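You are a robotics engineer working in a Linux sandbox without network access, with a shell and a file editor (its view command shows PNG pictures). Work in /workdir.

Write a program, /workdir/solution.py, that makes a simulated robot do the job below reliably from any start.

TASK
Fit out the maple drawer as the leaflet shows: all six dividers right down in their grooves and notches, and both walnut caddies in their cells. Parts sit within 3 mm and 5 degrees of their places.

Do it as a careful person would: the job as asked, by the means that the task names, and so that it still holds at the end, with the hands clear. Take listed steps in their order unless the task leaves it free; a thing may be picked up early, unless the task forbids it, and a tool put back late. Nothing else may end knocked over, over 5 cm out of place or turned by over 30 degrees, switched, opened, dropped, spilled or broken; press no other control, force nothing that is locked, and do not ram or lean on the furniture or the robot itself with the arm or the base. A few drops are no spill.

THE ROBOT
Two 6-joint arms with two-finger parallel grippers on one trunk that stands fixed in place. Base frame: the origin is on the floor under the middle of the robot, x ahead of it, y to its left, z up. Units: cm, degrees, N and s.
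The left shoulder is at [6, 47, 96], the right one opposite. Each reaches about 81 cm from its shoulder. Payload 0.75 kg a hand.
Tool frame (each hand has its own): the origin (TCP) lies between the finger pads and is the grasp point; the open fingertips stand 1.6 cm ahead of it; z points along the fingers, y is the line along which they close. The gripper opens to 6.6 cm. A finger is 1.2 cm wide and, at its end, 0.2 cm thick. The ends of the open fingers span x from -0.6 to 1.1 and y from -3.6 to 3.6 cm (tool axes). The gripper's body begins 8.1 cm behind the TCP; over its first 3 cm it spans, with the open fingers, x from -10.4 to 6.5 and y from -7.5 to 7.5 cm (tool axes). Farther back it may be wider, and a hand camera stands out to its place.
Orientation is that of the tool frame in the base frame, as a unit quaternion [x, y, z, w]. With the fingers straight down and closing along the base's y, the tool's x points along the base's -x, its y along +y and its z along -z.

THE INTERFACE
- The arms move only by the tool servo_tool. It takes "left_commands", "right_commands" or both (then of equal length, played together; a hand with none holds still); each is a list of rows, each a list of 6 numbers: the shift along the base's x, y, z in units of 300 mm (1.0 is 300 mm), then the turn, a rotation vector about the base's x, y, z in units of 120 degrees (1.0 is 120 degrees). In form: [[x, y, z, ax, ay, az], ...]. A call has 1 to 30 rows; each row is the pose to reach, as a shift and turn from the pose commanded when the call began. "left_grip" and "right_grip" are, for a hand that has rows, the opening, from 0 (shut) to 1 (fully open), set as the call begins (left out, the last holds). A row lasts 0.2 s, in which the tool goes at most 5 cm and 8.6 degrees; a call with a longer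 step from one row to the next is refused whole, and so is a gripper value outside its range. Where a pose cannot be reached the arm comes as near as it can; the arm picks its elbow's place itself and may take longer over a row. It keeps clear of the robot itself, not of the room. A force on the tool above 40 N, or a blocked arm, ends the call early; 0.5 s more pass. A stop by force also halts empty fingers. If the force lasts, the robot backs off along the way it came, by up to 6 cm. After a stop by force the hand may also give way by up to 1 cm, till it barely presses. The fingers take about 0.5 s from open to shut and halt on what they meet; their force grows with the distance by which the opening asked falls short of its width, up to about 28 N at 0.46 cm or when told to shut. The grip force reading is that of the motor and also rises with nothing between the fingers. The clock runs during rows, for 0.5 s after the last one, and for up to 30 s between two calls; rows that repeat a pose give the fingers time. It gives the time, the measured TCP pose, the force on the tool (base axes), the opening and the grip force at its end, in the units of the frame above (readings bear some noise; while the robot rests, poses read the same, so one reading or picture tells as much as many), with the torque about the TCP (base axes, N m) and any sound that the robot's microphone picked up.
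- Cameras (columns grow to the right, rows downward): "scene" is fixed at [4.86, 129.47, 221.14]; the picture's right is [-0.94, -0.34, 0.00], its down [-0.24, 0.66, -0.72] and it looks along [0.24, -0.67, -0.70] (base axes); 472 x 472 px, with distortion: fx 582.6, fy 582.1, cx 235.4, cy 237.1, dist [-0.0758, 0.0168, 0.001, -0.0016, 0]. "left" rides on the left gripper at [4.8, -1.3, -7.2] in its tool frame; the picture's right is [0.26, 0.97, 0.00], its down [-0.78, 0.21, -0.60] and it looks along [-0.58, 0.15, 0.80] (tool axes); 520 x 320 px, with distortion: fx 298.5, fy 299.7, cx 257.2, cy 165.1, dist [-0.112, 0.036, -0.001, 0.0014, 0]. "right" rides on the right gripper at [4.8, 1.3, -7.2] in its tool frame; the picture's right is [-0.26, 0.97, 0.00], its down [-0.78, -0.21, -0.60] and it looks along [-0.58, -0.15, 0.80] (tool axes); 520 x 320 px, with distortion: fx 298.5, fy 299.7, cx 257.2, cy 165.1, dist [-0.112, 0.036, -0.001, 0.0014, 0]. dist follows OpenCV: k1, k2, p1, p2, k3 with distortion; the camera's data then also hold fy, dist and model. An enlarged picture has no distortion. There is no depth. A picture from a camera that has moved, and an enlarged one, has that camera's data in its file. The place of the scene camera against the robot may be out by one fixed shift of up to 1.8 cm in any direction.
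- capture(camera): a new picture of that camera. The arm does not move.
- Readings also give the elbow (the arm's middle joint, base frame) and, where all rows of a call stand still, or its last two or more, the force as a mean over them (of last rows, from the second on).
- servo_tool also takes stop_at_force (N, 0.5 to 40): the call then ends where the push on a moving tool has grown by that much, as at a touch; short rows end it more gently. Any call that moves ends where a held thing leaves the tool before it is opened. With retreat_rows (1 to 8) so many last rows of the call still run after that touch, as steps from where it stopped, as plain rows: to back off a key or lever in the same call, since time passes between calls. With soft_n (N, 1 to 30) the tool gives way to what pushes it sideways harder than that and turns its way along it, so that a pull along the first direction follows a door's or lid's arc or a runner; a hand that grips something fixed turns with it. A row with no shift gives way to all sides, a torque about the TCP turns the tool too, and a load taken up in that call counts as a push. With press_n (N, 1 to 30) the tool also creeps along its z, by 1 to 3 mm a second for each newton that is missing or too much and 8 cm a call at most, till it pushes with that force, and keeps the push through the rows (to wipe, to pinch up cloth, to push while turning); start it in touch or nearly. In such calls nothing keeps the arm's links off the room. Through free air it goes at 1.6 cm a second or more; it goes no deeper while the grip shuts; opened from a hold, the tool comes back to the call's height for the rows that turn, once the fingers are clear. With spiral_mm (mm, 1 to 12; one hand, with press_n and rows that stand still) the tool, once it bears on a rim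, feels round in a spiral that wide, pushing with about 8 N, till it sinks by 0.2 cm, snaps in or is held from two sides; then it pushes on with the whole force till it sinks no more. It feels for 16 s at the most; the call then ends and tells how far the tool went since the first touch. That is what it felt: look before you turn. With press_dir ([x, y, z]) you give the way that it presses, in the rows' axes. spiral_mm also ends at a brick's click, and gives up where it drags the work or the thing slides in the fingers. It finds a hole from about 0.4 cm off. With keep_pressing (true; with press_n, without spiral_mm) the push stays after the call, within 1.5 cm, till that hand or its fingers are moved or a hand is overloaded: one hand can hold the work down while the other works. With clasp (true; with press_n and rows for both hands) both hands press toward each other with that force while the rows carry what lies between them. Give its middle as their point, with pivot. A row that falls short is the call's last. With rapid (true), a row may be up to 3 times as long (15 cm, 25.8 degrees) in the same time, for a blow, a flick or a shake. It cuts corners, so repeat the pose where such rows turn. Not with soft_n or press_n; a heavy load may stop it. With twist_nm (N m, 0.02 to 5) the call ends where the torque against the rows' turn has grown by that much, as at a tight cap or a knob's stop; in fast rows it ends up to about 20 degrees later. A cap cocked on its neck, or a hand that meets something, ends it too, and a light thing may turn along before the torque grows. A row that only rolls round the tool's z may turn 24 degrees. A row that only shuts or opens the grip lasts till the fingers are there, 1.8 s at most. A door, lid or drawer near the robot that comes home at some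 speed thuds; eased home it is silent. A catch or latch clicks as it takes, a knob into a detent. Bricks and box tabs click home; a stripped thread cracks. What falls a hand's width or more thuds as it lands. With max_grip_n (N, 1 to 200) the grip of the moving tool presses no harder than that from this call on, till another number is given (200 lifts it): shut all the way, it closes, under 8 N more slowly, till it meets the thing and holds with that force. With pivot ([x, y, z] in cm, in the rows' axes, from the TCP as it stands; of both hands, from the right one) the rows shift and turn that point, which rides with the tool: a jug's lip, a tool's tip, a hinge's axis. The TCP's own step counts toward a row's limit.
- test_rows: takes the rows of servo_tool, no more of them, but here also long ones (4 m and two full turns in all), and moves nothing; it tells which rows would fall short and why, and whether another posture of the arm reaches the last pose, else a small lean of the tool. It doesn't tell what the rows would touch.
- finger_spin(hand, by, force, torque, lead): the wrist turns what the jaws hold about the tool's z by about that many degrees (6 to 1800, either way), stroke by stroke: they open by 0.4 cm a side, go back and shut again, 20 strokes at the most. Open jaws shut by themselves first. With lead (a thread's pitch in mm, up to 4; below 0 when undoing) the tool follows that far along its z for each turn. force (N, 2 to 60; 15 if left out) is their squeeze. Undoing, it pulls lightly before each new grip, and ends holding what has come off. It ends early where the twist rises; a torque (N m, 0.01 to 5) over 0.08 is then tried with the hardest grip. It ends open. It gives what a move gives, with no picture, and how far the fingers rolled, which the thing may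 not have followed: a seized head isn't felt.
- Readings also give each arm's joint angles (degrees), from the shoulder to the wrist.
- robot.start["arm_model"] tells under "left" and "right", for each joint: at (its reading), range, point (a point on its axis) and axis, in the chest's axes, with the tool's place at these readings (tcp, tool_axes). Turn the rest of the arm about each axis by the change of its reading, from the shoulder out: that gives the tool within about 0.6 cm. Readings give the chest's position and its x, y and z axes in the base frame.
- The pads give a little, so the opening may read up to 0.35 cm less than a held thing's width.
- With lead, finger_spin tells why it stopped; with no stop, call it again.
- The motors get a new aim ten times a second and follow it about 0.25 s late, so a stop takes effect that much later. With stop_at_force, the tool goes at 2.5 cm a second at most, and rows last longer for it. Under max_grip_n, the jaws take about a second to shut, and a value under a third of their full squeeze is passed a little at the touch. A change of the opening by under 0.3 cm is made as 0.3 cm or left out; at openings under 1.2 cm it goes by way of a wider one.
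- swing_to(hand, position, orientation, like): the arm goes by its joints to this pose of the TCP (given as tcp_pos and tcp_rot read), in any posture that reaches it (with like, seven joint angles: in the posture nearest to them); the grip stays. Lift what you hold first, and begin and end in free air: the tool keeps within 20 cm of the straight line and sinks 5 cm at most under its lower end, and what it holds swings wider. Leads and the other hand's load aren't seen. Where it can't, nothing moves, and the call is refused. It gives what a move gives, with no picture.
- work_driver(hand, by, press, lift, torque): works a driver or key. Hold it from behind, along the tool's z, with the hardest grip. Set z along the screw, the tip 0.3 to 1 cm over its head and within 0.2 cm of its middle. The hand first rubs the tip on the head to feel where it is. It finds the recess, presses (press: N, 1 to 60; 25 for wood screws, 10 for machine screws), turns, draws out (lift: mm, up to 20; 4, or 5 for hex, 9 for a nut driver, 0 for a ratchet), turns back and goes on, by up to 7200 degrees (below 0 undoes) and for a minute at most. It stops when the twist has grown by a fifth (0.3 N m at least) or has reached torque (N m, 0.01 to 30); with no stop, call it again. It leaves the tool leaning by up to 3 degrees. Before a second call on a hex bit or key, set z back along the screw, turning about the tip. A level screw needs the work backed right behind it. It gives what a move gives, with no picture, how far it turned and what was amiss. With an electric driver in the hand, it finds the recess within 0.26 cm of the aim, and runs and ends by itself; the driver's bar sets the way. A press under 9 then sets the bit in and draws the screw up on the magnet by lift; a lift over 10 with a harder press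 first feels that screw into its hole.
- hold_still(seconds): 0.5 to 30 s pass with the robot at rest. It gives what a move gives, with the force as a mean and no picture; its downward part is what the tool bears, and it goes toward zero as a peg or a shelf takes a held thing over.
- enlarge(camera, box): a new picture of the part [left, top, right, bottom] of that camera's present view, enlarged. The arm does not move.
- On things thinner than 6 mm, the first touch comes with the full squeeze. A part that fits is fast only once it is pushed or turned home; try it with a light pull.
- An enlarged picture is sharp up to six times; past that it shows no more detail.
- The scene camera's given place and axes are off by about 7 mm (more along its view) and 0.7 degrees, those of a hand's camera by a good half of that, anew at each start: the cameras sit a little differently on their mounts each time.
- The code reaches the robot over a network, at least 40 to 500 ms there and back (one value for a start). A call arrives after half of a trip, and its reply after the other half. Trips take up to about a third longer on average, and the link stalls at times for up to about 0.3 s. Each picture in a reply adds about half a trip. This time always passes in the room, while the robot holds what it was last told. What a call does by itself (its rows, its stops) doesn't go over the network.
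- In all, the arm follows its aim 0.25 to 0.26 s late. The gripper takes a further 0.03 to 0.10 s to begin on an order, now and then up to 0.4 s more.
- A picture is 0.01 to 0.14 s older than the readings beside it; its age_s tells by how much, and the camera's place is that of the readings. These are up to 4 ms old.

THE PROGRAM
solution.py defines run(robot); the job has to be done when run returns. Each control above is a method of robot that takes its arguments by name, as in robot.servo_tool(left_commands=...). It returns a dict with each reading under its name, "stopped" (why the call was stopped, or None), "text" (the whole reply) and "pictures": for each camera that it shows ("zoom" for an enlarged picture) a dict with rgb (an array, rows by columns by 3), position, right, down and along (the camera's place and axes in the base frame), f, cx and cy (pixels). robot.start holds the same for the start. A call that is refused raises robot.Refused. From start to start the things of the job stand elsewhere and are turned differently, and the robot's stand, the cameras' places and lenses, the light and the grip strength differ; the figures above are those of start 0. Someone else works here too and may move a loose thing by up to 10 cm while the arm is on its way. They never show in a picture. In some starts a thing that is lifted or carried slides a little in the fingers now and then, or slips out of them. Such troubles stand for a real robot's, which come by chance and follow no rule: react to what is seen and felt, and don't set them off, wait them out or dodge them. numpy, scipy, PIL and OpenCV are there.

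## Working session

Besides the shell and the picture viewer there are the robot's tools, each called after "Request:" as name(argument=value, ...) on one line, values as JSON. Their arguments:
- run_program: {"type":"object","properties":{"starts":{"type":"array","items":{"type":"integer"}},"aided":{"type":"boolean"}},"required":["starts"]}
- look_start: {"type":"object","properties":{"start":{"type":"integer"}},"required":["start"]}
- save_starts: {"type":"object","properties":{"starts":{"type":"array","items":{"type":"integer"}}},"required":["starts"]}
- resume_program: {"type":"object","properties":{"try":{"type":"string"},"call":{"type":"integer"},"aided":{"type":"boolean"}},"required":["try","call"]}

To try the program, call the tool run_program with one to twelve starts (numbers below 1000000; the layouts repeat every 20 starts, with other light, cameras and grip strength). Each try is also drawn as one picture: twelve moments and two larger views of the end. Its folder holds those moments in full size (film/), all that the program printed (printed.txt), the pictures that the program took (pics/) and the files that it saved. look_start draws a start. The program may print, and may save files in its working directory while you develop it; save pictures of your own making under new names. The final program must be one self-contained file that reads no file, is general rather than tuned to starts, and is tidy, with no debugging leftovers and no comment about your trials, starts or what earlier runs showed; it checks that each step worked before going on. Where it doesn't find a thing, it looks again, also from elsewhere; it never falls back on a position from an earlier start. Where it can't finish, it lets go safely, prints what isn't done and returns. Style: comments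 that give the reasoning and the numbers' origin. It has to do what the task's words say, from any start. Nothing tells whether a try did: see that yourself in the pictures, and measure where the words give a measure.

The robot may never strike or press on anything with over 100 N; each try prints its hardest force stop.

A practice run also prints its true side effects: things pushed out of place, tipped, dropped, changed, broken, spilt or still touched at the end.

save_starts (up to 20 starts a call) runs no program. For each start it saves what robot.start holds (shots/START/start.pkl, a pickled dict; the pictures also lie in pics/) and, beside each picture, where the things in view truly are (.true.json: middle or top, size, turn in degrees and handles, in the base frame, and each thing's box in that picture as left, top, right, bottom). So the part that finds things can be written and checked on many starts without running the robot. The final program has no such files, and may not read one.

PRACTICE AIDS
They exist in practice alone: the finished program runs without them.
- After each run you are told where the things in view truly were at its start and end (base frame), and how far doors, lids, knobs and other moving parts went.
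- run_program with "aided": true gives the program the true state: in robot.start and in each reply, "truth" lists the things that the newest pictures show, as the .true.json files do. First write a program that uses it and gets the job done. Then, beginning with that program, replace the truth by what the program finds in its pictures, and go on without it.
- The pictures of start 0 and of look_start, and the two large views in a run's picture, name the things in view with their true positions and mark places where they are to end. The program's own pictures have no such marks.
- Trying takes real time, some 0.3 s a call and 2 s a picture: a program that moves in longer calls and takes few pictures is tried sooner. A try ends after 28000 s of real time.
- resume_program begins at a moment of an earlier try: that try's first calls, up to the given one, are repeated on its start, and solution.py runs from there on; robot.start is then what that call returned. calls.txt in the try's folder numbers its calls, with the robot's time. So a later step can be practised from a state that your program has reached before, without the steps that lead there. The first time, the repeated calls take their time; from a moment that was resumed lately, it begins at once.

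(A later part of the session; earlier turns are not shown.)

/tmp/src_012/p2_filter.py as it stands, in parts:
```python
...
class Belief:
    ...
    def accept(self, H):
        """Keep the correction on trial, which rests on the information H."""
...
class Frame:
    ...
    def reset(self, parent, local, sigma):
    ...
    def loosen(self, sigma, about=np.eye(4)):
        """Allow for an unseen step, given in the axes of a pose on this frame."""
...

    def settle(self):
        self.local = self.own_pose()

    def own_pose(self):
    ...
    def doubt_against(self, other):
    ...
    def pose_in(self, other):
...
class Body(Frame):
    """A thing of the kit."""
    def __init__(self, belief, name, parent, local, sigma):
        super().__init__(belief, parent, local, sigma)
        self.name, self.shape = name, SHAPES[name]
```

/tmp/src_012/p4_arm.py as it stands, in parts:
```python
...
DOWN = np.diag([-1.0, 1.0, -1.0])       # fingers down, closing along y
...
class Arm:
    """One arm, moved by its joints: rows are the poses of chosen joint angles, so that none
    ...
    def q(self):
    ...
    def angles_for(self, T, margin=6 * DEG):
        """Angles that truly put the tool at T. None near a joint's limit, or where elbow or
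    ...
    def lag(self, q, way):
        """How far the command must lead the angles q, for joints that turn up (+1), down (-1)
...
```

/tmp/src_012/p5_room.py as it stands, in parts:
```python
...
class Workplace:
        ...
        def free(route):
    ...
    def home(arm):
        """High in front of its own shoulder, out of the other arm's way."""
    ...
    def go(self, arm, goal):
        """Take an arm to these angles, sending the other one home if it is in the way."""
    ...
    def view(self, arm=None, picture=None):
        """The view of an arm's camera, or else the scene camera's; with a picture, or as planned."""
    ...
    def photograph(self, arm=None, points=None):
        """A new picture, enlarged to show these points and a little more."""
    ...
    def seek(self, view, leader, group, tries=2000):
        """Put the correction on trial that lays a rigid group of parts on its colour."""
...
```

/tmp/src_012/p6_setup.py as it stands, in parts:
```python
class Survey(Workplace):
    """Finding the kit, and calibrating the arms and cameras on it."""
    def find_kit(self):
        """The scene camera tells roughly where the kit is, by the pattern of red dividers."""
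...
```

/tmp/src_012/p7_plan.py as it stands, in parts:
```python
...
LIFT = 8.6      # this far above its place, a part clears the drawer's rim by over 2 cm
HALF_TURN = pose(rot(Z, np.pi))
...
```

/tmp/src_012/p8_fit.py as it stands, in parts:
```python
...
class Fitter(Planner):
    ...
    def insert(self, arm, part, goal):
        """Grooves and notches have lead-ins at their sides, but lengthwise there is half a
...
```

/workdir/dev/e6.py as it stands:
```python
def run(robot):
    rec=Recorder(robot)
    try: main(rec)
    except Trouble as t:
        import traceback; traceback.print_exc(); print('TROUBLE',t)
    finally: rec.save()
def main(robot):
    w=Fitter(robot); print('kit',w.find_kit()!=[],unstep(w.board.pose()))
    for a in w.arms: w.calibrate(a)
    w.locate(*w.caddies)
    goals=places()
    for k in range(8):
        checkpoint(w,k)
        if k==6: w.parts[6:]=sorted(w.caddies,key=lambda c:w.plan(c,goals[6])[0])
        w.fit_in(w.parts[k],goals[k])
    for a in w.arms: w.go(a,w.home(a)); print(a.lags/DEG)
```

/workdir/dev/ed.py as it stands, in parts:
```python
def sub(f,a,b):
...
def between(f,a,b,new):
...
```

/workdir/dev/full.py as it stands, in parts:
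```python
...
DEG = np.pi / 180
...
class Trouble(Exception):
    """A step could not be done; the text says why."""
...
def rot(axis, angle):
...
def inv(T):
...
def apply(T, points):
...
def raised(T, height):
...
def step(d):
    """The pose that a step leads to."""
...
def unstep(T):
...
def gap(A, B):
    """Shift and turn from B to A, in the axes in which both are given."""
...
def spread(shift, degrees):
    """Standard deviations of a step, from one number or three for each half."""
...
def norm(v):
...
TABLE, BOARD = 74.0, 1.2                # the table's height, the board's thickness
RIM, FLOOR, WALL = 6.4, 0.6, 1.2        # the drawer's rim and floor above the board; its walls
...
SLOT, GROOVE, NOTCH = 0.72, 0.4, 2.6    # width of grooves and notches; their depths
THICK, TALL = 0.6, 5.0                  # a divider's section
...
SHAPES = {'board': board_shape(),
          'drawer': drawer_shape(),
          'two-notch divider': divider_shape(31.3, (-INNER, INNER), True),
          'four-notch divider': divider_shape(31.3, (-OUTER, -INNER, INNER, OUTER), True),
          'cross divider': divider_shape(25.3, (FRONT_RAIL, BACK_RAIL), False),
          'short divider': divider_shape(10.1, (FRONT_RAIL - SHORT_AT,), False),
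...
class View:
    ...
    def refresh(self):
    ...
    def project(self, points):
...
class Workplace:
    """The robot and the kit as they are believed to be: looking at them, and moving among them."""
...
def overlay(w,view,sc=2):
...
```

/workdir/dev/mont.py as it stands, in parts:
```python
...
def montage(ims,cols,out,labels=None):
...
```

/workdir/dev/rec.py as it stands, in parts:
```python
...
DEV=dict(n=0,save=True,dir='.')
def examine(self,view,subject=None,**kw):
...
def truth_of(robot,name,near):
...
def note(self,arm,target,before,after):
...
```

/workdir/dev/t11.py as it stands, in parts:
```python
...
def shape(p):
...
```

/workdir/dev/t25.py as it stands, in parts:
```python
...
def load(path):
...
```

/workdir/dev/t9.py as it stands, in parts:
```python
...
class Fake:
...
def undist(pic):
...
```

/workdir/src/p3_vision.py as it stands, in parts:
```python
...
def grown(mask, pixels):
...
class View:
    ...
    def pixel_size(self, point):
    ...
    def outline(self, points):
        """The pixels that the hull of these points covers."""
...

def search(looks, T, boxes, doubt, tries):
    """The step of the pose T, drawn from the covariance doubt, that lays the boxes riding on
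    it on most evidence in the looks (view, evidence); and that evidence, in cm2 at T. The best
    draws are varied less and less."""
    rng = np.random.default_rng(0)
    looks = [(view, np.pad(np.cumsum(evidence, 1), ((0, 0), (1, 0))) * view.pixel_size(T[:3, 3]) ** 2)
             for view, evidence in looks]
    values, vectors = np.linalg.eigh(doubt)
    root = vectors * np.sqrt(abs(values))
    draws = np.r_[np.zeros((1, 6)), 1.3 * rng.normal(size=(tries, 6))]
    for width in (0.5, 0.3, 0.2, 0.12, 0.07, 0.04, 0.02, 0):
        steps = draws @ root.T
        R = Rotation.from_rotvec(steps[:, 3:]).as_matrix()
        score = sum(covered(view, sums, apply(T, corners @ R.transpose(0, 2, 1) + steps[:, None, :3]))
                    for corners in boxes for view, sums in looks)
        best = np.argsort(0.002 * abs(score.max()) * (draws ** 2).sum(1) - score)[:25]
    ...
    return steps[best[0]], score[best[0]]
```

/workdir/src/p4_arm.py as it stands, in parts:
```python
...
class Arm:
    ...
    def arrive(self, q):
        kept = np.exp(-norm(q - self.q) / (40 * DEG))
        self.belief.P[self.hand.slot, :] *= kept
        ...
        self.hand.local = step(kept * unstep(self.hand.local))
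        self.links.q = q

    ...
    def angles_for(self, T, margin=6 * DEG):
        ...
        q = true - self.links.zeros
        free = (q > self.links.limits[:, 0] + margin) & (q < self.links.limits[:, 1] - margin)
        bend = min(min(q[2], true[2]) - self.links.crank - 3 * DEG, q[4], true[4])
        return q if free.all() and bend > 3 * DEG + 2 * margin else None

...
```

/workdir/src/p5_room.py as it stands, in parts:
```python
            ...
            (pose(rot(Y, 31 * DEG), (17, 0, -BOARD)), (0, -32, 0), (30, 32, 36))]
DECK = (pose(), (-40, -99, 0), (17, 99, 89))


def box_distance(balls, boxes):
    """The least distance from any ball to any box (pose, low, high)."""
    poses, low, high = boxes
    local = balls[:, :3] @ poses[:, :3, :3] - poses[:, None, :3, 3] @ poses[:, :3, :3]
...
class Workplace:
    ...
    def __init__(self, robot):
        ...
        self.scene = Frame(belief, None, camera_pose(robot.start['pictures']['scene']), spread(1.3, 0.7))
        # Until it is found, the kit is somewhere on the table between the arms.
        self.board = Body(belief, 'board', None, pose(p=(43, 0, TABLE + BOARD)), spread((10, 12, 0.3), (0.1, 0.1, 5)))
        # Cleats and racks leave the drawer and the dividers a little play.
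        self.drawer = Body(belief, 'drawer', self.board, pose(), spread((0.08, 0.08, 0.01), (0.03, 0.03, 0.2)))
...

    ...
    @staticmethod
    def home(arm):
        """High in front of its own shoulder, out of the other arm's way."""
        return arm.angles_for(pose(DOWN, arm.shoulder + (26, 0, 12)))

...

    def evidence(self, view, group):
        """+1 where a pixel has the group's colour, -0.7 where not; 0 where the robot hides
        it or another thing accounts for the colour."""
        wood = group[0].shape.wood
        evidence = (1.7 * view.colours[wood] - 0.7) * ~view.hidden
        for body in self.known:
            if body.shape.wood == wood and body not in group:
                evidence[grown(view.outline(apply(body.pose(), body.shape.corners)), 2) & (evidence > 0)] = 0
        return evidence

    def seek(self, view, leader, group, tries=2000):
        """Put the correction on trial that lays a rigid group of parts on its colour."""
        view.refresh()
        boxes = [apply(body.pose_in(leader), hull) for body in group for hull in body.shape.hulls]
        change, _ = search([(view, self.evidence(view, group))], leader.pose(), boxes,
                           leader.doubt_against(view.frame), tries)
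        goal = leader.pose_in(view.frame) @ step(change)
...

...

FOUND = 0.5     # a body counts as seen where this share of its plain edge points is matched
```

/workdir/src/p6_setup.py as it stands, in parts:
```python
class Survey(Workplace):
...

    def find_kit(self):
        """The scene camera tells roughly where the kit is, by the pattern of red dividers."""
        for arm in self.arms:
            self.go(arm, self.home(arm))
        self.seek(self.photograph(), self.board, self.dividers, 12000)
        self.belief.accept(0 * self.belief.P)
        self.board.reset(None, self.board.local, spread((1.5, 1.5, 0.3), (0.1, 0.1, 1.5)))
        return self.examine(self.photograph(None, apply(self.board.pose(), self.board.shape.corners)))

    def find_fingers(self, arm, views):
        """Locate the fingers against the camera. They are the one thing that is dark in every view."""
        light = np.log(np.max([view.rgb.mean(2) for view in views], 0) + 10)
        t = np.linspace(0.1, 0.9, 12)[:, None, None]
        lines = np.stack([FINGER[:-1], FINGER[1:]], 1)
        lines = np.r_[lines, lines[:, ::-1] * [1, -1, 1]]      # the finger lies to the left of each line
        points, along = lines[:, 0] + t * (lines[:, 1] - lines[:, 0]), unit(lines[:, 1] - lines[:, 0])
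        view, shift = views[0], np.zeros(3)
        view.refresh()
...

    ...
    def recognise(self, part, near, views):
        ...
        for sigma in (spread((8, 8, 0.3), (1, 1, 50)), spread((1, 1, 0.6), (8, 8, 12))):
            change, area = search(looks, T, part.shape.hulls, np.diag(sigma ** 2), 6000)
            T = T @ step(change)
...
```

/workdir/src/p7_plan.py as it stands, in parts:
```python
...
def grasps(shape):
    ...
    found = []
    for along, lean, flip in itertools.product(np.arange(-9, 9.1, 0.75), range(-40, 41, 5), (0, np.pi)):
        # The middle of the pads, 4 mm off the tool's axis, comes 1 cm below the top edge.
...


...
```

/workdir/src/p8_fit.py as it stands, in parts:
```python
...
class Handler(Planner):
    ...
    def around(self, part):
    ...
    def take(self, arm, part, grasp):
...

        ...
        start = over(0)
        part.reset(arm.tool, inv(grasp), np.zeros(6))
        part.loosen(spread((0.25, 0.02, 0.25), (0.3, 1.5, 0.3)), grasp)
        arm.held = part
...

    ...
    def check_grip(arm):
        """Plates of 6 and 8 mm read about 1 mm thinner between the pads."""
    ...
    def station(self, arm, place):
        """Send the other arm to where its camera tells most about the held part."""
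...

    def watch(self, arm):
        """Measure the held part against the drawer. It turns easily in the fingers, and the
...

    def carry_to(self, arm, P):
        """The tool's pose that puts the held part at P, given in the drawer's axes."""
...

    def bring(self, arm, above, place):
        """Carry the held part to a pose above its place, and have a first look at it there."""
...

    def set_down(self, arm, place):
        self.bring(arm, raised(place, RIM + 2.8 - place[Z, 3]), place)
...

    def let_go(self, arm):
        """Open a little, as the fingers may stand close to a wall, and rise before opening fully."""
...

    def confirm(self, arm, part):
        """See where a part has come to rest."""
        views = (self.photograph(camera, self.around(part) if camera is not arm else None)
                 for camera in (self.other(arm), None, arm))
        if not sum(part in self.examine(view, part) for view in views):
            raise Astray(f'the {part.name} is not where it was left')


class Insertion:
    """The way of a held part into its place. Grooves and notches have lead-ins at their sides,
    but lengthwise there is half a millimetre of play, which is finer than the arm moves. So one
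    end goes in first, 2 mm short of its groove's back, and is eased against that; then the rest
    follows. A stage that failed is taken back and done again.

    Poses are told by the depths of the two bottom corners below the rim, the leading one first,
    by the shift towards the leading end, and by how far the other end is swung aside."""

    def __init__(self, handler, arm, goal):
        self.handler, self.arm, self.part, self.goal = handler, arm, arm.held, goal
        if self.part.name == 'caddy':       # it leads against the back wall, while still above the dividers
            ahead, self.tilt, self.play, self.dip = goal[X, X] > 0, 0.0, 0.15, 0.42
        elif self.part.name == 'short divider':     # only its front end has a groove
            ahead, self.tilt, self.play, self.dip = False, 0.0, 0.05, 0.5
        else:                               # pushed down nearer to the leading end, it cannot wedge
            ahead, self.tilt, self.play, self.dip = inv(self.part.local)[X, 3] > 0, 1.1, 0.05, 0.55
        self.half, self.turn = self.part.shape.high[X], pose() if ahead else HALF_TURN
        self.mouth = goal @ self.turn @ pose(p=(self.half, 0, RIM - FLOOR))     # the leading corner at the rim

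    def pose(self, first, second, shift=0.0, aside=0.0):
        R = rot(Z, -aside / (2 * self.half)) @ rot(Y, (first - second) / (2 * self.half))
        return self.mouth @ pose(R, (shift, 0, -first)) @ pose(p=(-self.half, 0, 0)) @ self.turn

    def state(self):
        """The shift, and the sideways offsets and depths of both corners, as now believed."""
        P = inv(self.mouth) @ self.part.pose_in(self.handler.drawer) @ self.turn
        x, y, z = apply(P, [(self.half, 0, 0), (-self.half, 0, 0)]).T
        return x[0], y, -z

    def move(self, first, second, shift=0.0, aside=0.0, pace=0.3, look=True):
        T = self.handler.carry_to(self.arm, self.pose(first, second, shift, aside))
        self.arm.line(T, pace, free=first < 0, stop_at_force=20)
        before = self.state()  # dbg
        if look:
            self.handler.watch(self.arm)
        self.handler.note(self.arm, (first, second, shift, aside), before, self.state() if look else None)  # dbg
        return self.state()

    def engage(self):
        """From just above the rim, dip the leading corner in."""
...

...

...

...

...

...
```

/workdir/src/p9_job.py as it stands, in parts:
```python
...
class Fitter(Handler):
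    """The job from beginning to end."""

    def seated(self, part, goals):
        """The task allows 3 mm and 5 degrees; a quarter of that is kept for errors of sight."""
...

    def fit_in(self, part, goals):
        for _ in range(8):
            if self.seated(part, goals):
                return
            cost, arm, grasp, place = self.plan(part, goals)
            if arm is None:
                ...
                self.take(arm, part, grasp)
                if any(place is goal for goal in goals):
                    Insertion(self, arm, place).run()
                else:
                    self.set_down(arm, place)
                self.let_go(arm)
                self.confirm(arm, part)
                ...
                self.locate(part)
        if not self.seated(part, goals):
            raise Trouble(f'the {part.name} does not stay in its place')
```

```bash
cd /workdir; cp -r src /tmp/src_013; cat > /tmp/ed1.py <<'EOF'
import sys; sys.path.insert(0,'/workdir/dev')
from ed import *
# --- 1: kit search
sub('p3_vision.py','def search(looks, T, boxes, doubt, tries):','def search(looks, T, boxes, doubt, tries, rng):')
sub('p3_vision.py',"    rng = np.random.default_rng(0)\n    looks","    looks")
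sub('p3_vision.py',"        steps = draws @ root.T\n","        draws = draws.clip(-3.2, 3.2)\n        steps = draws @ root.T\n")
between('p5_room.py','    def evidence(self, view, group):','    def seek(','''    def evidence(self, view, group):
        """+1 where a pixel has the group's colour, -0.7 where not; 0 where the robot hides it
        or another thing accounts for the colour: a known part, or one over 13 cm wide."""
        wood = group[0].shape.wood
        evidence = (1.7 * view.colours[wood] - 0.7) * ~view.hidden
        half = int(6.5 / view.pixel_size(group[0].pose()[:3, 3]))
        other = grown(~grown(np.pad(evidence <= 0, 1, constant_values=True), half), half + 3)[1:-1, 1:-1]
        for body in self.known:
            if body.shape.wood == wood and body not in group:
                other |= grown(view.outline(apply(body.pose(), body.shape.corners)), 2)
        return np.where(other, np.minimum(evidence, 0), evidence)

''')
sub('p5_room.py',"leader.doubt_against(view.frame), tries)","leader.doubt_against(view.frame), tries, self.rng)")
sub('p6_setup.py',"np.diag(sigma ** 2), 6000)","np.diag(sigma ** 2), 6000, self.rng)")
sub('p5_room.py',"""        # Until it is found, the kit is somewhere on the table between the arms.
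        self.board = Body(belief, 'board', None, pose(p=(43, 0, TABLE + BOARD)), spread((10, 12, 0.3), (0.1, 0.1, 5)))
""","""        self.board = Body(belief, 'board', None, *ANYWHERE)
""")
sub('p5_room.py',"""DECK = (pose(), (-40, -99, 0), (17, 99, 89))
""","""DECK = (pose(), (-40, -99, 0), (17, 99, 89))

# Until it is found, the kit is somewhere on the table between the arms.
ANYWHERE = pose(p=(43, 0, TABLE + BOARD)), spread((10, 12, 0.3), (0.1, 0.1, 5))
FOUND = 0.5     # a body counts as seen where this share of its plain edge points is matched
""")
sub('p5_room.py',"""

FOUND = 0.5     # a body counts as seen where this share of its plain edge points is matched


""","""


""")
sub('p5_room.py','''    def home(arm):
        """High in front of its own shoulder, out of the other arm's way."""
        return arm.angles_for(pose(DOWN, arm.shoulder + (26, 0, 12)))''','''    def home(arm, inward=0):
        """High in front of its own shoulder, out of the other arm's way; the camera looks
        ahead, or is turned inward."""
        return arm.angles_for(pose(rot(Z, -np.sign(arm.shoulder[Y]) * inward) @ DOWN, arm.shoulder + (26, 0, 12)))''')
between('p6_setup.py','    def find_kit(self):','    def find_fingers','''    def find_kit(self):
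        """The pattern of red dividers tells roughly where the kit is, and its edges must bear
        that out. Where the scene camera does not find it, the hands look across the table."""
        for arm in self.arms:
            self.go(arm, self.home(arm))
        for arm in [None, None, *self.arms] * 2:
            self.board.reset(None, *ANYWHERE)
            if arm:
                self.go(arm, self.home(arm, 60 * DEG))
            self.seek(self.photograph(arm), self.board, self.dividers, 12000)
            self.belief.accept(0 * self.belief.P)
            self.board.reset(None, self.board.local, spread((1.5, 1.5, 0.3), (0.1, 0.1, 1.5)))
            if len(self.examine(self.photograph(arm, apply(self.board.pose(), self.board.shape.corners)))) >= 3:
                return
        raise Trouble('the kit is nowhere to be seen')

''')
# --- 2: wider grasps
sub('p7_plan.py',"np.arange(-9, 9.1, 0.75), range(-40, 41, 5)","np.arange(-11.25, 11.3, 0.75), range(-45, 46, 5)")
sub('p4_arm.py',"""        free = (q > self.links.limits[:, 0] + margin) & (q < self.links.limits[:, 1] - margin)
        bend = min(min(q[2], true[2]) - self.links.crank - 3 * DEG, q[4], true[4])
        return q if free.all() and bend > 3 * DEG + 2 * margin else None""","""        free = np.minimum(q - self.links.limits[:, 0], self.links.limits[:, 1] - q).min()
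        bend = min(min(q[2], true[2]) - self.links.crank - 3 * DEG, q[4], true[4])
        return q if free > 0.6 * margin and bend > 3 * DEG + 2 * margin else None""")
# --- 3: play of the seated dividers, third camera, dither
sub('p2_filter.py','''    def settle(self):
        self.local = self.own_pose()
''','''    def relax(self, kept, sigma, rest=np.eye(4)):
        """Forget some of what is known about a frame that plays round a pose of rest."""
        self.belief.P[self.slot, :] *= kept
        self.belief.P[:, self.slot] *= kept
        self.loosen(sigma * np.sqrt(1 - kept ** 2))
        self.local = rest @ step(kept * unstep(inv(rest) @ self.local))

    def settle(self):
        self.local = self.own_pose()
''')
between('p4_arm.py','        kept = np.exp(-norm(q - self.q)','        self.links.q = q','''        self.hand.relax(np.exp(-norm(q - self.q) / (40 * DEG)), self.WANDER)
''')
sub('p2_filter.py','''        self.name, self.shape = name, SHAPES[name]
''','''        self.name, self.shape = name, SHAPES[name]
        self.seat = None        # its place in the drawer, once it is in there
''')
between('p8_fit.py','    def watch(self, arm):','    def carry_to(','''    def views_of(self, part, arm):
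        """Pictures of a part from the free hand, the scene camera and the hand that works on it,
        which looks along its plate. Each tells least about the direction of its own sight."""
        for camera in (self.other(arm), None, arm):
            yield self.photograph(camera, self.around(part) if camera is not arm else None)

    def watch(self, arm):
        """Measure the held part against the drawer. It turns easily in the fingers, the arm bends
        under a push, and what is fitted has play. Gives the part's pose in the drawer's axes."""
        part = arm.held
        arm.hand.loosen(0.5 * arm.WANDER)
        for divider in self.dividers:
            if divider.seat is not None:
                divider.relax(0.8, spread((0.03, 0.035, 0.03), (0.6, 0.08, 0.15)), divider.seat)
        for slip in (1, 5, 12, 12):
            self.check_grip(arm)
            if slip > 5:
                self.station(arm, part.pose_in(self.drawer))
            part.loosen(slip * spread((0.1, 0.005, 0.1), (0.05, 1.2, 0.05)), inv(part.local))
            if sum(part in self.examine(view, part) for view in self.views_of(part, arm)) >= 2 - (slip > 5):
                return part.pose_in(self.drawer)
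        raise Trouble(f'the {part.name} is not seen in the fingers')

''')
between('p8_fit.py','    def set_down(self, arm, place):','    def let_go(','''    def steer(self, arm, target, within):
        """Take the held part to a pose by sight. The joints stick, so the aim is moved on by
        what is missing. Gives the shift that is left."""
        aim = target
        for _ in range(5):
            arm.line(self.carry_to(arm, aim), free=False, stop_at_force=20)
            miss = gap(self.watch(arm), target)[:3]
            self.note2(arm, target, miss)  # dbg
            if (abs(miss) < within).all() or miss[Z] > 0.6:
                break
            aim = pose(p=-0.6 * miss.clip(-0.2, 0.2)) @ aim
        return miss

    def lower(self, arm, place, stages):
        """Lower the held part through stages (height above its place, tolerances). Where it
        lands on something, it goes back a stage."""
        stage = 0
        for _ in range(len(stages) + 12):
            height, within = stages[stage]
            stage = stage + 1 if self.steer(arm, raised(place, height), within)[Z] < 0.35 else max(stage - 1, 0)
            if stage == len(stages):
                return
        raise Trouble(f'the {arm.held.name} does not go down')

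    def set_down(self, arm, place):
        self.bring(arm, raised(place, RIM + 2.8 - place[Z, 3]), place)
        self.lower(arm, place, [(0.8, (0.3, 0.3, 0.5)), (-0.1, (0.4, 0.4, 0.2))])

    def drop_in(self, arm, cell):
        """A caddy has 1.5 mm of play to the back and front, where it has to pass the rim and then
        the dividers' tops, and 3 mm to the sides. Pressed on the floor it would skid, so it
        is let go a millimetre above that."""
        self.bring(arm, raised(cell, LIFT), cell)
        tight, loose = (0.08, 0.18, 0.3), (0.25, 0.25, 0.3)
        self.lower(arm, cell, [(6.35, tight), (5.4, tight), (4.3, loose), (1.0, loose), (0.1, (0.1, 0.1, 0.15))])

''')
sub('p8_fit.py','''        views = (self.photograph(camera, self.around(part) if camera is not arm else None)
                 for camera in (self.other(arm), None, arm))
        if not sum(part in self.examine(view, part) for view in views):''','''        if not sum(part in self.examine(view, part) for view in self.views_of(part, arm)):''')
sub('p8_fit.py','''        part.reset(arm.tool, inv(grasp), np.zeros(6))
''','''        part.seat = None
        part.reset(arm.tool, inv(grasp), np.zeros(6))
''')
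between('p8_fit.py','class Insertion:',None,'''class Insertion:
    """The way of a held divider into its place. Grooves and notches have lead-ins at their sides,
    but lengthwise there is half a millimetre of play, which is finer than the arm moves. So one
    end goes in first, 2 mm short of its groove's back, and is eased against that; then the rest
    follows. A stage that failed is taken back and done again.

    Poses are told by the depths of the two bottom corners below the rim, the leading one first,
    by the shift towards the leading end, and by how far the other end is swung aside."""

    PLAY, DIP = 0.05, 0.55

    def __init__(self, handler, arm, goal):
        self.handler, self.arm, self.part, self.goal = handler, arm, arm.held, goal
        # A short divider has a groove at its front end only. The others lead with the end that
        # is nearer to the fingers, so that they cannot wedge.
        self.short = self.part.name == 'short divider'
        self.tilt = 0.0 if self.short else 1.1
        self.turn = HALF_TURN if self.short or inv(self.part.local)[X, 3] < 0 else pose()
        self.half = self.part.shape.high[X]
        self.mouth = goal @ self.turn @ pose(p=(self.half, 0, RIM - FLOOR))     # the leading corner at the rim
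        self.beside = 0.0       # a trial shift to the side, for when the sight misleads

    def pose(self, first, second, shift=0.0, aside=0.0):
        R = rot(Z, -aside / (2 * self.half)) @ rot(Y, (first - second) / (2 * self.half))
        return self.mouth @ pose(R, (shift, self.beside, -first)) @ pose(p=(-self.half, 0, 0)) @ self.turn

    def state(self):
        """The shift, and the sideways offsets and depths of both corners, as now believed."""
        P = inv(self.mouth) @ self.part.pose_in(self.handler.drawer) @ self.turn
        x, y, z = apply(P, [(self.half, 0, 0), (-self.half, 0, 0)]).T
        return x[0], y - self.beside, -z

    def move(self, first, second, shift=0.0, aside=0.0, pace=0.3, look=True):
        T = self.handler.carry_to(self.arm, self.pose(first, second, shift, aside))
        self.arm.line(T, pace, free=first < 0, stop_at_force=20)
        before = self.state()  # dbg
        if look:
            self.handler.watch(self.arm)
        self.handler.note(self.arm, (first, second, shift, aside), before, self.state() if look else None)  # dbg
        return self.state()

    def engage(self):
        """From just above the rim, dip the leading corner in."""
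        short = self.PLAY - 0.22
        for _ in range(3):
            shift, offsets, _ = self.move(-0.55, -0.55 - self.tilt, short, pace=0.4)
            if max(abs(shift - short), abs(offsets[0])) < 0.18:
                break
        for depth in (self.DIP, self.DIP + 0.2):
            shift, _, depths = self.move(depth, depth - self.tilt, short)
            if depths[0] > self.DIP / 2:
                return shift > self.PLAY - GROOVE + 0.02
        return False

    def ease(self, first, second):
        """Lead it against the groove's back. The joints stick, so the aim may have to go beyond
        that; too far beyond, the other end swings aside. Gives the aim that did it, or None."""
        aim = np.array([self.PLAY + 0.04, 0])
        for _ in range(5):
            shift, offsets, _ = self.move(first, second, *aim, look=False)
            miss = np.array([min(shift - self.PLAY + 0.03, 0), offsets[1]])
            if miss[0] > -0.03 and abs(miss[1]) < 0.1:
                return aim
            aim -= np.clip(miss * [1, 0.6], -0.1, 0.1)
            if aim[0] > self.PLAY + 0.3:
                break
        return None

    def enter(self):
        """Get both ends in, to below the dividers' tops, which are 0.8 under the rim."""
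        if not self.engage():
            return False
        for _ in range(2):
            aim = self.ease(self.DIP, self.DIP - self.tilt)
            if aim is None:
                return False
            if self.short or self.move(0.6, 0.7, *aim)[2].min() > 0.25:
                return self.move(1.7, 1.7, aim[0] - 0.04, pace=0.4)[2].min() > 1.1
        return False

    def cross(self):
        """Pass the depth of 3.4, where the notches' ends meet. No second groove lines a short
        divider up for that, so it stays against the back of its first."""
        lead = self.PLAY + 0.05 if self.short else 0.0
        for _ in range(3):
            if self.move(4.3, 4.3, lead, pace=0.4)[2].min() > 3.85:
                return True
            self.move(2.7, 2.7, lead)
            aim = self.ease(2.7, 2.7)
            lead = lead if aim is None else aim[0]
        return False

    def seat(self):
        """Go down to the floor, aiming a little deeper for the arm's lag."""
        floor = RIM - FLOOR
        return any(self.move(floor + more, floor + more)[2].min() > floor - 0.2 for more in (0.15, 0.3, 0.45))

    def run(self):
        self.handler.bring(self.arm, self.pose(-2.8, -2.8 - self.tilt), self.goal)
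        for attempt, self.beside in enumerate((0, 0, 0, 0.12, -0.12, 0, 0.2, -0.2, 0, 0)):
            if attempt % 3 == 2:
                self.handler.station(self.arm, self.goal)
            if self.enter() and self.cross() and self.seat():
                return
        raise Trouble(f'the {self.part.name} does not go in')


''')
between('p9_job.py','    def seated(self','    def fit_in(','''    def seat_of(self, part, goals):
        """The goal that the part sits in, if any. The task allows 3 mm and 5 degrees; some of
        that is kept for errors of sight."""
        middle = pose(p=(0, 0, TALL / 2))
        for goal in goals if part in self.known else ():
            miss = gap(part.pose_in(self.drawer) @ middle, goal @ middle)
            if norm(miss[:3]) < 0.21 and norm(miss[3:]) < 3.75 * DEG:
                return goal
        return None

''')
sub('p9_job.py',"""            if self.seated(part, goals):
                return
            cost""","""            part.seat = self.seat_of(part, goals)
            if part.seat is not None:
                return
            cost""")
sub('p9_job.py',"""                if any(place is goal for goal in goals):
                    Insertion(self, arm, place).run()
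                else:
                    self.set_down(arm, place)
""","""                if not any(place is goal for goal in goals):
                    self.set_down(arm, place)
                elif part in self.caddies:
                    self.drop_in(arm, place)
                else:
                    Insertion(self, arm, place).run()
""")
sub('p9_job.py',"if not self.seated(part, goals):","if self.seat_of(part, goals) is None:")
EOF
python3 /tmp/ed1.py
cat >> dev/rec.py <<'EOF'
def note2(self,arm,target,miss):
    G=inv(arm.held.local)
    print('@@ h %5.1f miss'%(10*target[2,3]-6),(10*miss).round(1),f'lean {np.arctan2(G[0,2],-G[2,2])/DEG:.1f}',G[[0,2],3],truth_of(self.robot,arm.held.name,arm.held.pose()[:3,3]))
Fitter.note2=note2
_line=Arm.line
LAGLOG=[]
def line(self,B,pace=0.3,free=True,**o):
    q0=self.q.copy(); lags=self.lags.copy(); r=_line(self,B,pace,free,**o)
    if r and free: LAGLOG.append((self.name,q0,self.goal.copy(),self.q.copy(),lags,self.held is not None,pace)); pickle.dump(LAGLOG,open('lag.pkl','wb'))
    return r
Arm.line=line
EOF
sed -i "s/print('kit',w.find_kit()!=\[\],/w.find_kit(); print('kit',/" dev/e6.py
dev/build.sh rec.py e6.py; cd dev; cat > t28.py <<'EOF'
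from t9 import *
DEV['save']=False
def check(d,tr,tag):
    w=Survey(Fake(d)); out=[]
    for rep in range(2):
        w.board.reset(None,*ANYWHERE)
        v=w.view(None,undist(d['pictures']['scene']))
        w.seek(v,w.board,w.dividers,12000); w.belief.accept(0*w.belief.P)
        out.append((unstep(w.board.pose())*[1,1,1,57,57,57]-[tr[0],tr[1],75.2,0,0,0])[[0,1,5]])
    print(tag,*out)
for run in ('013_start26','013_start20','013_start31','013_start32'):
    d=pickle.load(open(f'../runs/{run}/log.pkl','rb'))['start']; check(d,[t for t in d['truth'] if t['name']=='maple drawer'][0]['centre'],run)
for s in range(20):
    d=pickle.load(open(f'../shots/{s}/start.pkl','rb'))
    check(d,[t for t in json.load(open(f'../shots/{s}/pics/000_scene.true.json'))['things'] if t['name']=='maple drawer'][0]['centre'],s)
EOF
python3 t28.py
```

```text
013_start26 [-0.91 -1.84 -0.51] [ 2.59 -4.33  0.02]
013_start20 [ 2.07  0.37 -1.33] [ 2.52  1.28 -1.46]
013_start31 [2.76 0.08 0.6 ] [3.69 0.72 0.79]
013_start32 [-0.44 -0.45  0.46] [-0.34  1.28 -0.86]
0 [ 0.69 -0.6   0.39] [-1.5  -1.33  0.06]
1 [5.22 0.22 0.65] [6.07 0.67 0.59]
2 [-0.14 -0.2  -0.74] [ 0.33 -0.61 -1.06]
3 [ 3.05  1.77 -0.3 ] [ 4.16  1.68 -0.43]
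4 [ 5.3   2.49 -0.22] [ 8.37  4.2  -1.24]
5 [ 3.11 -0.23  0.37] [3.73 0.3  0.39]
6 [-0.11 -2.15  0.11] [ 1.46 -2.38 -0.24]
7 [-0.49  0.62  0.05] [ 0.88  0.75 -0.51]
8 [ 6.31  0.18 -0.43] [ 7.62  0.57 -0.13]
9 [ 1.19 -1.15  0.12] [ 3.07 -1.46  0.5 ]
10 [ 4.5  -1.24 -0.27] [ 2.51 -0.11  0.19]
11 [ 2.19 -1.6  -0.23] [ 3.29 -1.65  0.01]
12 [ 0.06 -0.4   0.45] [ 0.02 -0.4   0.3 ]
13 [ 3.34 -1.07 -0.08] [ 6.99 -1.73  0.11]
14 [ 1.69  0.4  -0.4 ] [ 3.45  0.83 -0.75]
15 [ 2.18  0.91 -0.41] [ 3.39  1.9  -0.47]
16 [ 0.97 -0.32 -0.23] [ 2.47 -0.54 -0.11]
17 [-0.24 -0.73  0.41] [-0.43 -1.29  0.75]
18 [ 0.01 -4.1  -1.21] [-0.75 -3.68 -1.03]
19 [ 1.04 -1.98 -0.58] [ 3.   -1.43 -0.38]
```

```bash
cd /workdir/dev; cat > t28.py <<'EOF'
from t9 import *
import full
DEV['save']=False
Workplace.examine=full._examine
new_ev=Workplace.evidence
def old_ev(self, view, group):
    wood = group[0].shape.wood
    evidence = (1.7 * view.colours[wood] - 0.7) * ~view.hidden
    return evidence
ims=[]
def check(d,tr,tag):
    out=[]
    for ev in (old_ev,new_ev):
        Workplace.evidence=ev
        w=Survey(Fake(d))
        v=w.view(None,undist(d['pictures']['scene']))
        w.seek(v,w.board,w.dividers,12000); w.belief.accept(0*w.belief.P)
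        e=lambda:(unstep(w.board.pose())*[1,1,1,57,57,57]-[tr[0],tr[1],75.2,0,0,0])[[0,1,5]]
        out.append(e()); v.refresh()
        if ev is new_ev:
            im=overlay(w,v,2); E=cv2.resize((ev(w,v,w.dividers)>0).astype(np.uint8),None,fx=2,fy=2,interpolation=0)>0; im[E,2]=255
            c=(2*v.project(w.board.pose()[:3,3])[0]).astype(int); ims.append(im[max(0,c[1]-220):c[1]+220,c[0]-200:c[0]+200])
        w.board.reset(None,w.board.local,spread((1.5,1.5,.3),(.1,.1,1.5))); out.append(len(w.examine(v))); out.append(e())
    print(tag,*out)
for s in (1,4,8,10,18,13):
    d=pickle.load(open(f'../shots/{s}/start.pkl','rb'))
    check(d,[t for t in json.load(open(f'../shots/{s}/pics/000_scene.true.json'))['things'] if t['name']=='maple drawer'][0]['centre'],s)
montage(ims,3,'../pics/m.png')
EOF
python3 t28.py
```

```text
1 [5.22 0.22 0.65] 6 [ 3.53  0.18 -0.48] [5.22 0.22 0.65] 6 [ 3.53  0.18 -0.48]
4 [ 5.3   2.49 -0.22] 7 [4.19 2.36 0.35] [ 5.3   2.49 -0.22] 7 [4.19 2.36 0.35]
8 [ 6.31  0.18 -0.43] 6 [4.62 0.14 0.83] [ 6.31  0.18 -0.43] 6 [4.62 0.14 0.83]
10 [ 4.5  -1.24 -0.27] 7 [ 3.14 -0.65  0.42] [ 4.5  -1.24 -0.27] 7 [ 3.14 -0.65  0.42]
18 [ 0.01 -4.1  -1.21] 4 [-1.1  -3.33 -0.38] [ 0.01 -4.1  -1.21] 4 [-1.1  -3.33 -0.38]
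13 [ 3.34 -1.07 -0.08] 7 [ 2.22 -0.9  -0.23] [ 3.34 -1.07 -0.08] 7 [ 2.22 -0.9  -0.23]
```

View /workdir/pics/m.png

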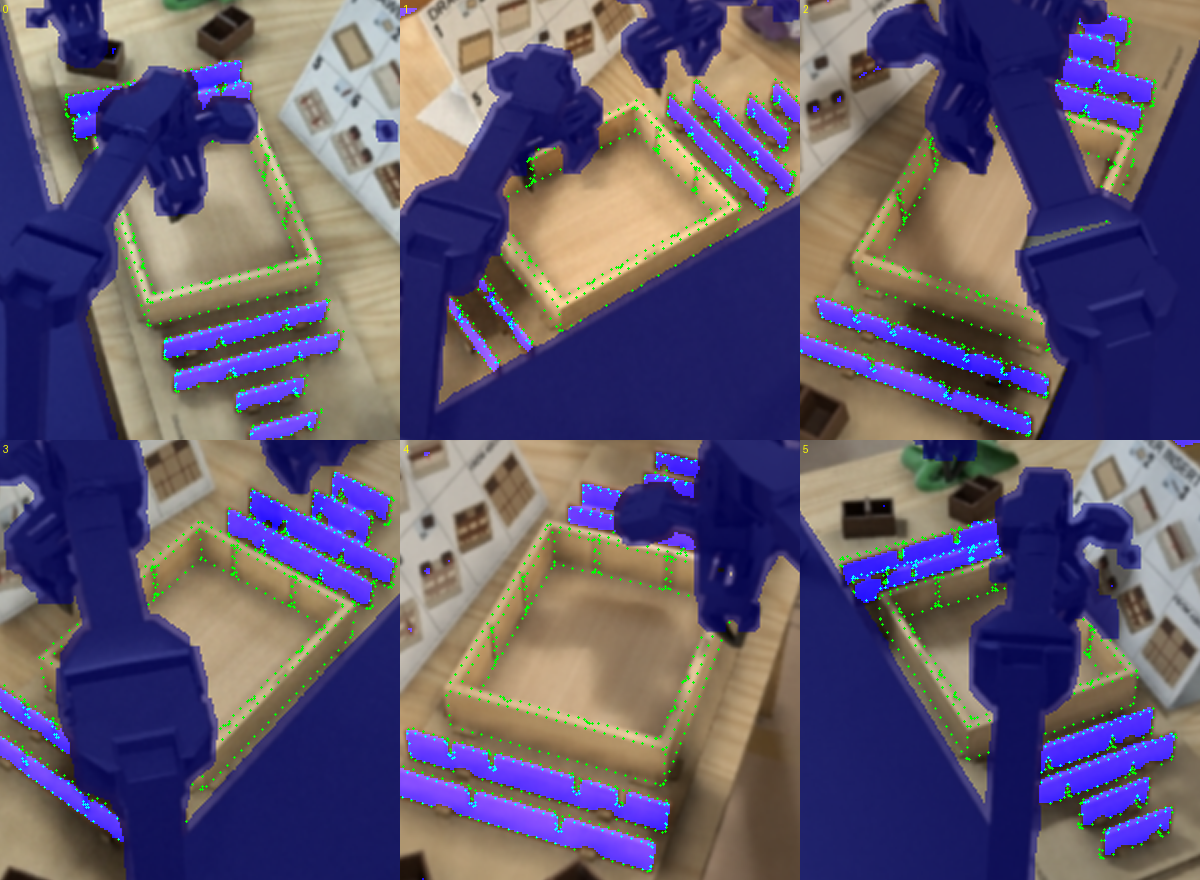

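Request:
run_program(starts=[31,20], aided=true)

```text
start 31: the program ran to its end; ended at 836 s after 566 calls; force stops 0; side effects: none; picture: runs/014_start31/film.png
truly, at the start (base frame, cm): four-notch divider middle [36.5, 16.0, 77.7], turned 0.0 degrees; long two-notch divider middle [36.5, 21.5, 77.7], turned 0.0 degrees; cross divider middle [36.5, -29.0, 77.7], turned 0.0 degrees; short divider middle [36.5, -40.0, 77.7], turned 0.0 degrees; walnut caddy middle [30.2, 33.9, 78.0], turned -71.0 degrees; cross divider middle [36.5, -34.5, 77.7], turned 0.0 degrees; short divider middle [36.5, -45.5, 77.7], turned 0.0 degrees; walnut caddy middle [41.9, 33.4, 78.0], turned 142.0 degrees; maple drawer middle [36.5, -6.5, 78.4], turned -90.0 degrees; drawer kit board middle [36.5, -6.5, 75.2], turned -90.0 degrees; drawer leaflet middle [70.1, -22.1, 87.3], turned -104.0 degrees
truly, at the end (base frame, cm): four-notch divider middle [32.4, -6.4, 78.3], turned -90.0 degrees; long two-notch divider middle [42.5, -6.4, 78.3], turned 90.0 degrees; cross divider middle [36.5, -1.3, 78.3], turned 0.0 degrees; short divider middle [28.9, 3.8, 78.3], turned 0.0 degrees; walnut caddy middle [45.8, 3.8, 78.6], turned 90.0 degrees; cross divider middle [36.5, -11.5, 78.3], turned 0.0 degrees; short divider middle [29.0, -16.6, 78.3], turned 0.0 degrees; walnut caddy middle [45.9, -16.8, 78.6], turned -91.0 degrees; polishing cloth middle [54.9, 47.5, 76.6], its own corners [[60.7, 55.1, 74.4], [56.5, 45.5, 74.2], [45.4, 54.9, 74.4], [65.0, 42.7, 75.1]], 21% lying open; purple t-shirt middle [53.7, -65.8, 78.4], its own corners (two of the hem, then the upper outer ends) [[54.5, -75.2, 74.3], [51.9, -64.8, 74.2], [66.6, -73.9, 75.2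], [47.8, -72.7, 74.1]], the middle of its top edge [56.9, -54.8, 74.5], 12% lying open
] [45.9, 3.8, 82.8] 90.0 1 [79.9, 85.6]
  look 293 call 542 right f600 blur 0 dra:0.82/29 two:0.71/11 fou!:0.47/11 cro:0.81/50 sho:0.82/9 cad:0.60/72 0.2s
  look 294 call 543 scene f2694 blur 0 dra:0.78/28 two:0.70/78 fou:0.69/39 cro:0.80/87 sho:0.79/15 cad:0.78/32 cad:0.66/65 cro:0.86/34 0.2s
  look 295 call 544 left f273 blur 1 dra:0.87/51 two:0.52/17 fou!:0.59/6 cro:0.80/17 cad!:0.42/170 cro:0.86/11 0.2s
@@ h  10.0 miss [ 1.2  0.6 -8.8] lean -6.0 [0.33 5.24] [45.6, 3.9, 78.7] 90.0 1 [75.8, 81.5]
  look 296 call 546 right f601 blur 0 dra:0.80/19 two:0.82/24 fou:0.58/10 cro:0.80/51 sho:0.82/11 cad:0.54/62 0.1s
  look 297 call 547 scene f2694 blur 0 dra:0.76/25 two:0.70/81 fou:0.68/35 cro:0.82/85 sho:0.80/14 cad:0.78/32 cad:0.66/87 cro:0.87/30 0.2s
  look 298 call 548 left f273 blur 1 dra:0.87/51 two:0.52/14 fou!:0.60/5 cro:0.76/17 cad!:0.49/170 cro:0.86/13 0.2s
@@ h  10.0 miss [-2.   1.9 -1.7] lean -8.0 [0.32 5.29] [45.7, 4.1, 79.4] 90.0 2 [76.5, 82.3]
  look 299 call 550 right f609 blur 0 dra:0.74/18 two:0.65/13 fou!:0.44/11 cro:0.82/51 sho:0.81/10 cad:0.51/92 0.2s
  look 300 call 551 scene f2694 blur 0 dra:0.77/28 two:0.67/79 fou:0.69/40 cro:0.80/90 sho:0.79/14 cad:0.81/32 cad:0.67/67 cro:0.86/33 0.2s
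  look 301 call 552 left f273 blur 1 dra:0.87/54 two:0.59/16 fou!:0.58/7 cro:0.76/16 cad!:0.49/163 cro:0.87/11 0.2s
@@ h   1.0 miss [-0.4  1.7 -1. ] lean -7.8 [0.29 5.31] [45.7, 4.1, 78.6] 90.0 0 [75.8, 81.5]
  look 302 call 554 right f608 blur 0 dra:0.83/18 two:0.64/13 fou!:0.37/9 cro:0.80/52 sho:0.81/10 cad:0.52/65 0.2s
  look 303 call 555 scene f2668 blur 0 dra:0.72/25 two:0.67/75 fou:0.73/40 cro:0.80/88 sho:0.75/14 cad:0.83/29 cad:0.60/53 cro:0.85/33 0.2s
  look 304 call 556 left f273 blur 1 dra:0.87/54 two:0.63/17 fou!:0.70/6 cro:0.79/17 cad!:0.41/169 cro:0.87/12 0.2s
@@ h   1.0 miss [-0.2 -1.  -1.1] lean -8.1 [0.35 5.34] [45.7, 3.8, 78.7] 90.0 0 [75.8, 81.5]
  look 305 call 561 right f609 blur 0 dra:0.82/25 two:0.74/27 fou:0.78/11 cro:0.80/50 sho:0.80/10 cad:0.58/114 0.3s
  look 306 call 562 scene f2666 blur 0 dra:0.77/29 two:0.75/80 fou:0.72/42 cro:0.78/89 sho:0.75/13 cad:0.75/31 cad:0.68/118 cro:0.83/33 0.2s
  look 307 call 563 left f273 blur 1 dra:0.80/78 two:0.69/38 fou:0.68/52 cro:0.71/48 sho:0.70/34 cad:0.84/31 cad:0.51/190 cro:0.81/32 0.2s
   left at [-0.31 -1.16 -0.31 -0.07  0.09 -0.02]
[[-0.06  0.21  0.05  0.11 -0.   -0.27]
 [-0.05  0.01  0.17  0.02  0.29 -0.01]]
[[ 0.09  0.06  0.02 -0.03  0.1   0.14]
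 [-0.01 -0.07  0.06 -0.04 -0.03 -0.06]]

start 20: the program ran to its end; ended at 1063 s after 674 calls; force stops 0; side effects: none; picture: runs/014_start20/film.png
truly, at the start (base frame, cm): four-notch divider middle [51.5, 21.0, 77.7], turned 0.0 degrees; long two-notch divider middle [51.5, 26.5, 77.7], turned 0.0 degrees; cross divider middle [51.5, -24.0, 77.7], turned 0.0 degrees; short divider middle [51.5, -35.0, 77.7], turned 0.0 degrees; walnut caddy middle [46.6, 38.0, 78.0], turned 57.0 degrees; cross divider middle [51.5, -29.5, 77.7], turned 0.0 degrees; short divider middle [51.5, -40.5, 77.7], turned 0.0 degrees; walnut caddy middle [62.0, 35.3, 78.0], turned -86.0 degrees; maple drawer middle [51.5, -1.5, 78.4], turned -90.0 degrees; drawer kit board middle [51.5, -1.5, 75.2], turned -90.0 degrees
truly, at the end (base frame, cm): four-notch divider middle [47.4, -1.5, 78.3], turned -90.0 degrees; long two-notch divider middle [57.6, -1.5, 78.3], turned -90.0 degrees; cross divider middle [51.5, 3.6, 78.3], turned 0.0 degrees; short divider middle [43.9, 8.7, 78.3], turned 0.0 degrees; walnut caddy middle [61.0, -11.8, 78.6], turned 90.0 degrees; cross divider middle [51.5, -6.6, 78.3], turned 0.0 degrees; short divider middle [43.9, -11.7, 78.3], turned 0.0 degrees; walnut caddy middle [60.9, 8.9, 78.6], turned -90.0 degrees
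a:0.59/46 two:0.80/34 cro:0.82/47 cad:0.52/174 0.3s
  look 391 call 648 scene f1860 blur 0 dra:0.85/31 two:0.76/18 fou:0.75/13 cro:0.60/18 sho:0.82/12 cad!:0.49/77 cad:0.64/25 0.2s
  look 392 call 649 left f273 blur 1 two!:0.82/1 cad:0.72/165 0.1s
@@ h  54.0 miss [0.3 1.3 0.3] lean 34.7 [0.31 4.81] [60.9, 9.0, 84.0] -90.0 1 [81.1, 86.8]
  look 393 call 651 right f649 blur 1 dra:0.60/44 two:0.83/39 cro:0.85/50 cad:0.65/135 0.3s
  look 394 call 652 scene f1881 blur 0 dra:0.75/51 two:0.87/15 fou:0.60/13 cro:0.73/18 cro:0.73/13 sho:0.83/11 cad:0.76/69 cad:0.81/30 0.1s
  look 395 call 653 left f273 blur 1 dra!:0.78/6 two:0.81/20 cad:0.63/166 0.1s
@@ h  43.0 miss [-0.3  1.1 -1.5] lean 35.1 [0.36 4.81] [60.9, 9.0, 82.7] -90.0 0 [79.9, 85.6]
  look 396 call 655 right f681 blur 1 dra:0.62/40 two:0.81/46 cro:0.85/60 cad:0.61/137 0.4s
  look 397 call 656 scene f1861 blur 0 dra:0.83/25 two!:0.87/3 fou:0.69/15 cro!:0.53/6 cro:0.86/11 sho:0.84/11 cad:0.61/59 cad!:0.86/3 0.1s
  look 398 call 657 left f273 blur 2 dra:0.75/31 two:0.72/70 cro!:0.49/27 cad:0.67/153 0.2s
@@ h  10.0 miss [-0.1  0.7 -4. ] lean 35.1 [0.32 4.81] [60.8, 8.9, 79.2] -90.0 0 [76.4, 82.0]
  look 399 call 659 right f673 blur 1 dra:0.62/42 two:0.74/69 cro:0.85/57 cad:0.61/126 0.3s
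  look 400 call 660 scene f1861 blur 0 dra:0.72/31 two:0.87/13 fou:0.71/15 cro:0.65/9 cro:0.86/14 sho:0.81/11 cad:0.68/60 cad!:0.86/4 0.1s
  look 401 call 661 left f273 blur 1 dra:0.71/24 two:0.83/71 cro:0.52/25 cad:0.66/132 0.1s
@@ h  10.0 miss [-2.2  0.  -0.1] lean 35.8 [0.41 4.82] [60.7, 8.9, 79.6] -90.0 0 [76.8, 82.4]
  look 402 call 663 right f685 blur 1 dra:0.62/39 two:0.73/68 cro:0.86/60 cad:0.62/108 0.3s
  look 403 call 664 scene f1863 blur 0 dra:0.86/20 two:0.87/9 fou:0.75/15 cro!:0.68/1 cro:0.87/10 sho:0.83/10 cad:0.81/57 cad!:0.86/3 0.1s
  look 404 call 665 left f273 blur 2 dra:0.74/35 two:0.74/63 cro!:0.43/28 cad:0.68/104 0.2s
@@ h   1.0 miss [ 0.9  0.1 -0.6] lean 35.8 [0.36 4.79] [60.9, 8.9, 78.6] -90.0 1 [75.8, 81.5]
  look 405 call 670 right f680 blur 1 dra:0.68/47 two:0.71/87 cro:0.81/58 cro!:0.86/1 cad:0.75/176 0.3s
  look 406 call 671 scene f1880 blur 0 dra:0.86/31 two:0.82/45 fou:0.73/16 cro:0.72/29 sho:0.83/11 cad:0.79/63 0.1s
  look 407 call 672 left f273 blur 1 dra!:0.86/4 cro!:0.86/5 cad:0.70/85 0.1s
   left at [ 0.84  0.26 -0.2   0.06  0.44  0.08]
[[ 0.    0.01 -0.11  0.09  0.06 -0.07]
 [-0.01  0.01  0.06 -0.03  0.02  0.08]]
[[-0.01 -0.11  0.12  0.07  0.01  0.07]
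 [ 0.02 -0.04  0.12 -0.02  0.19  0.01]]
```

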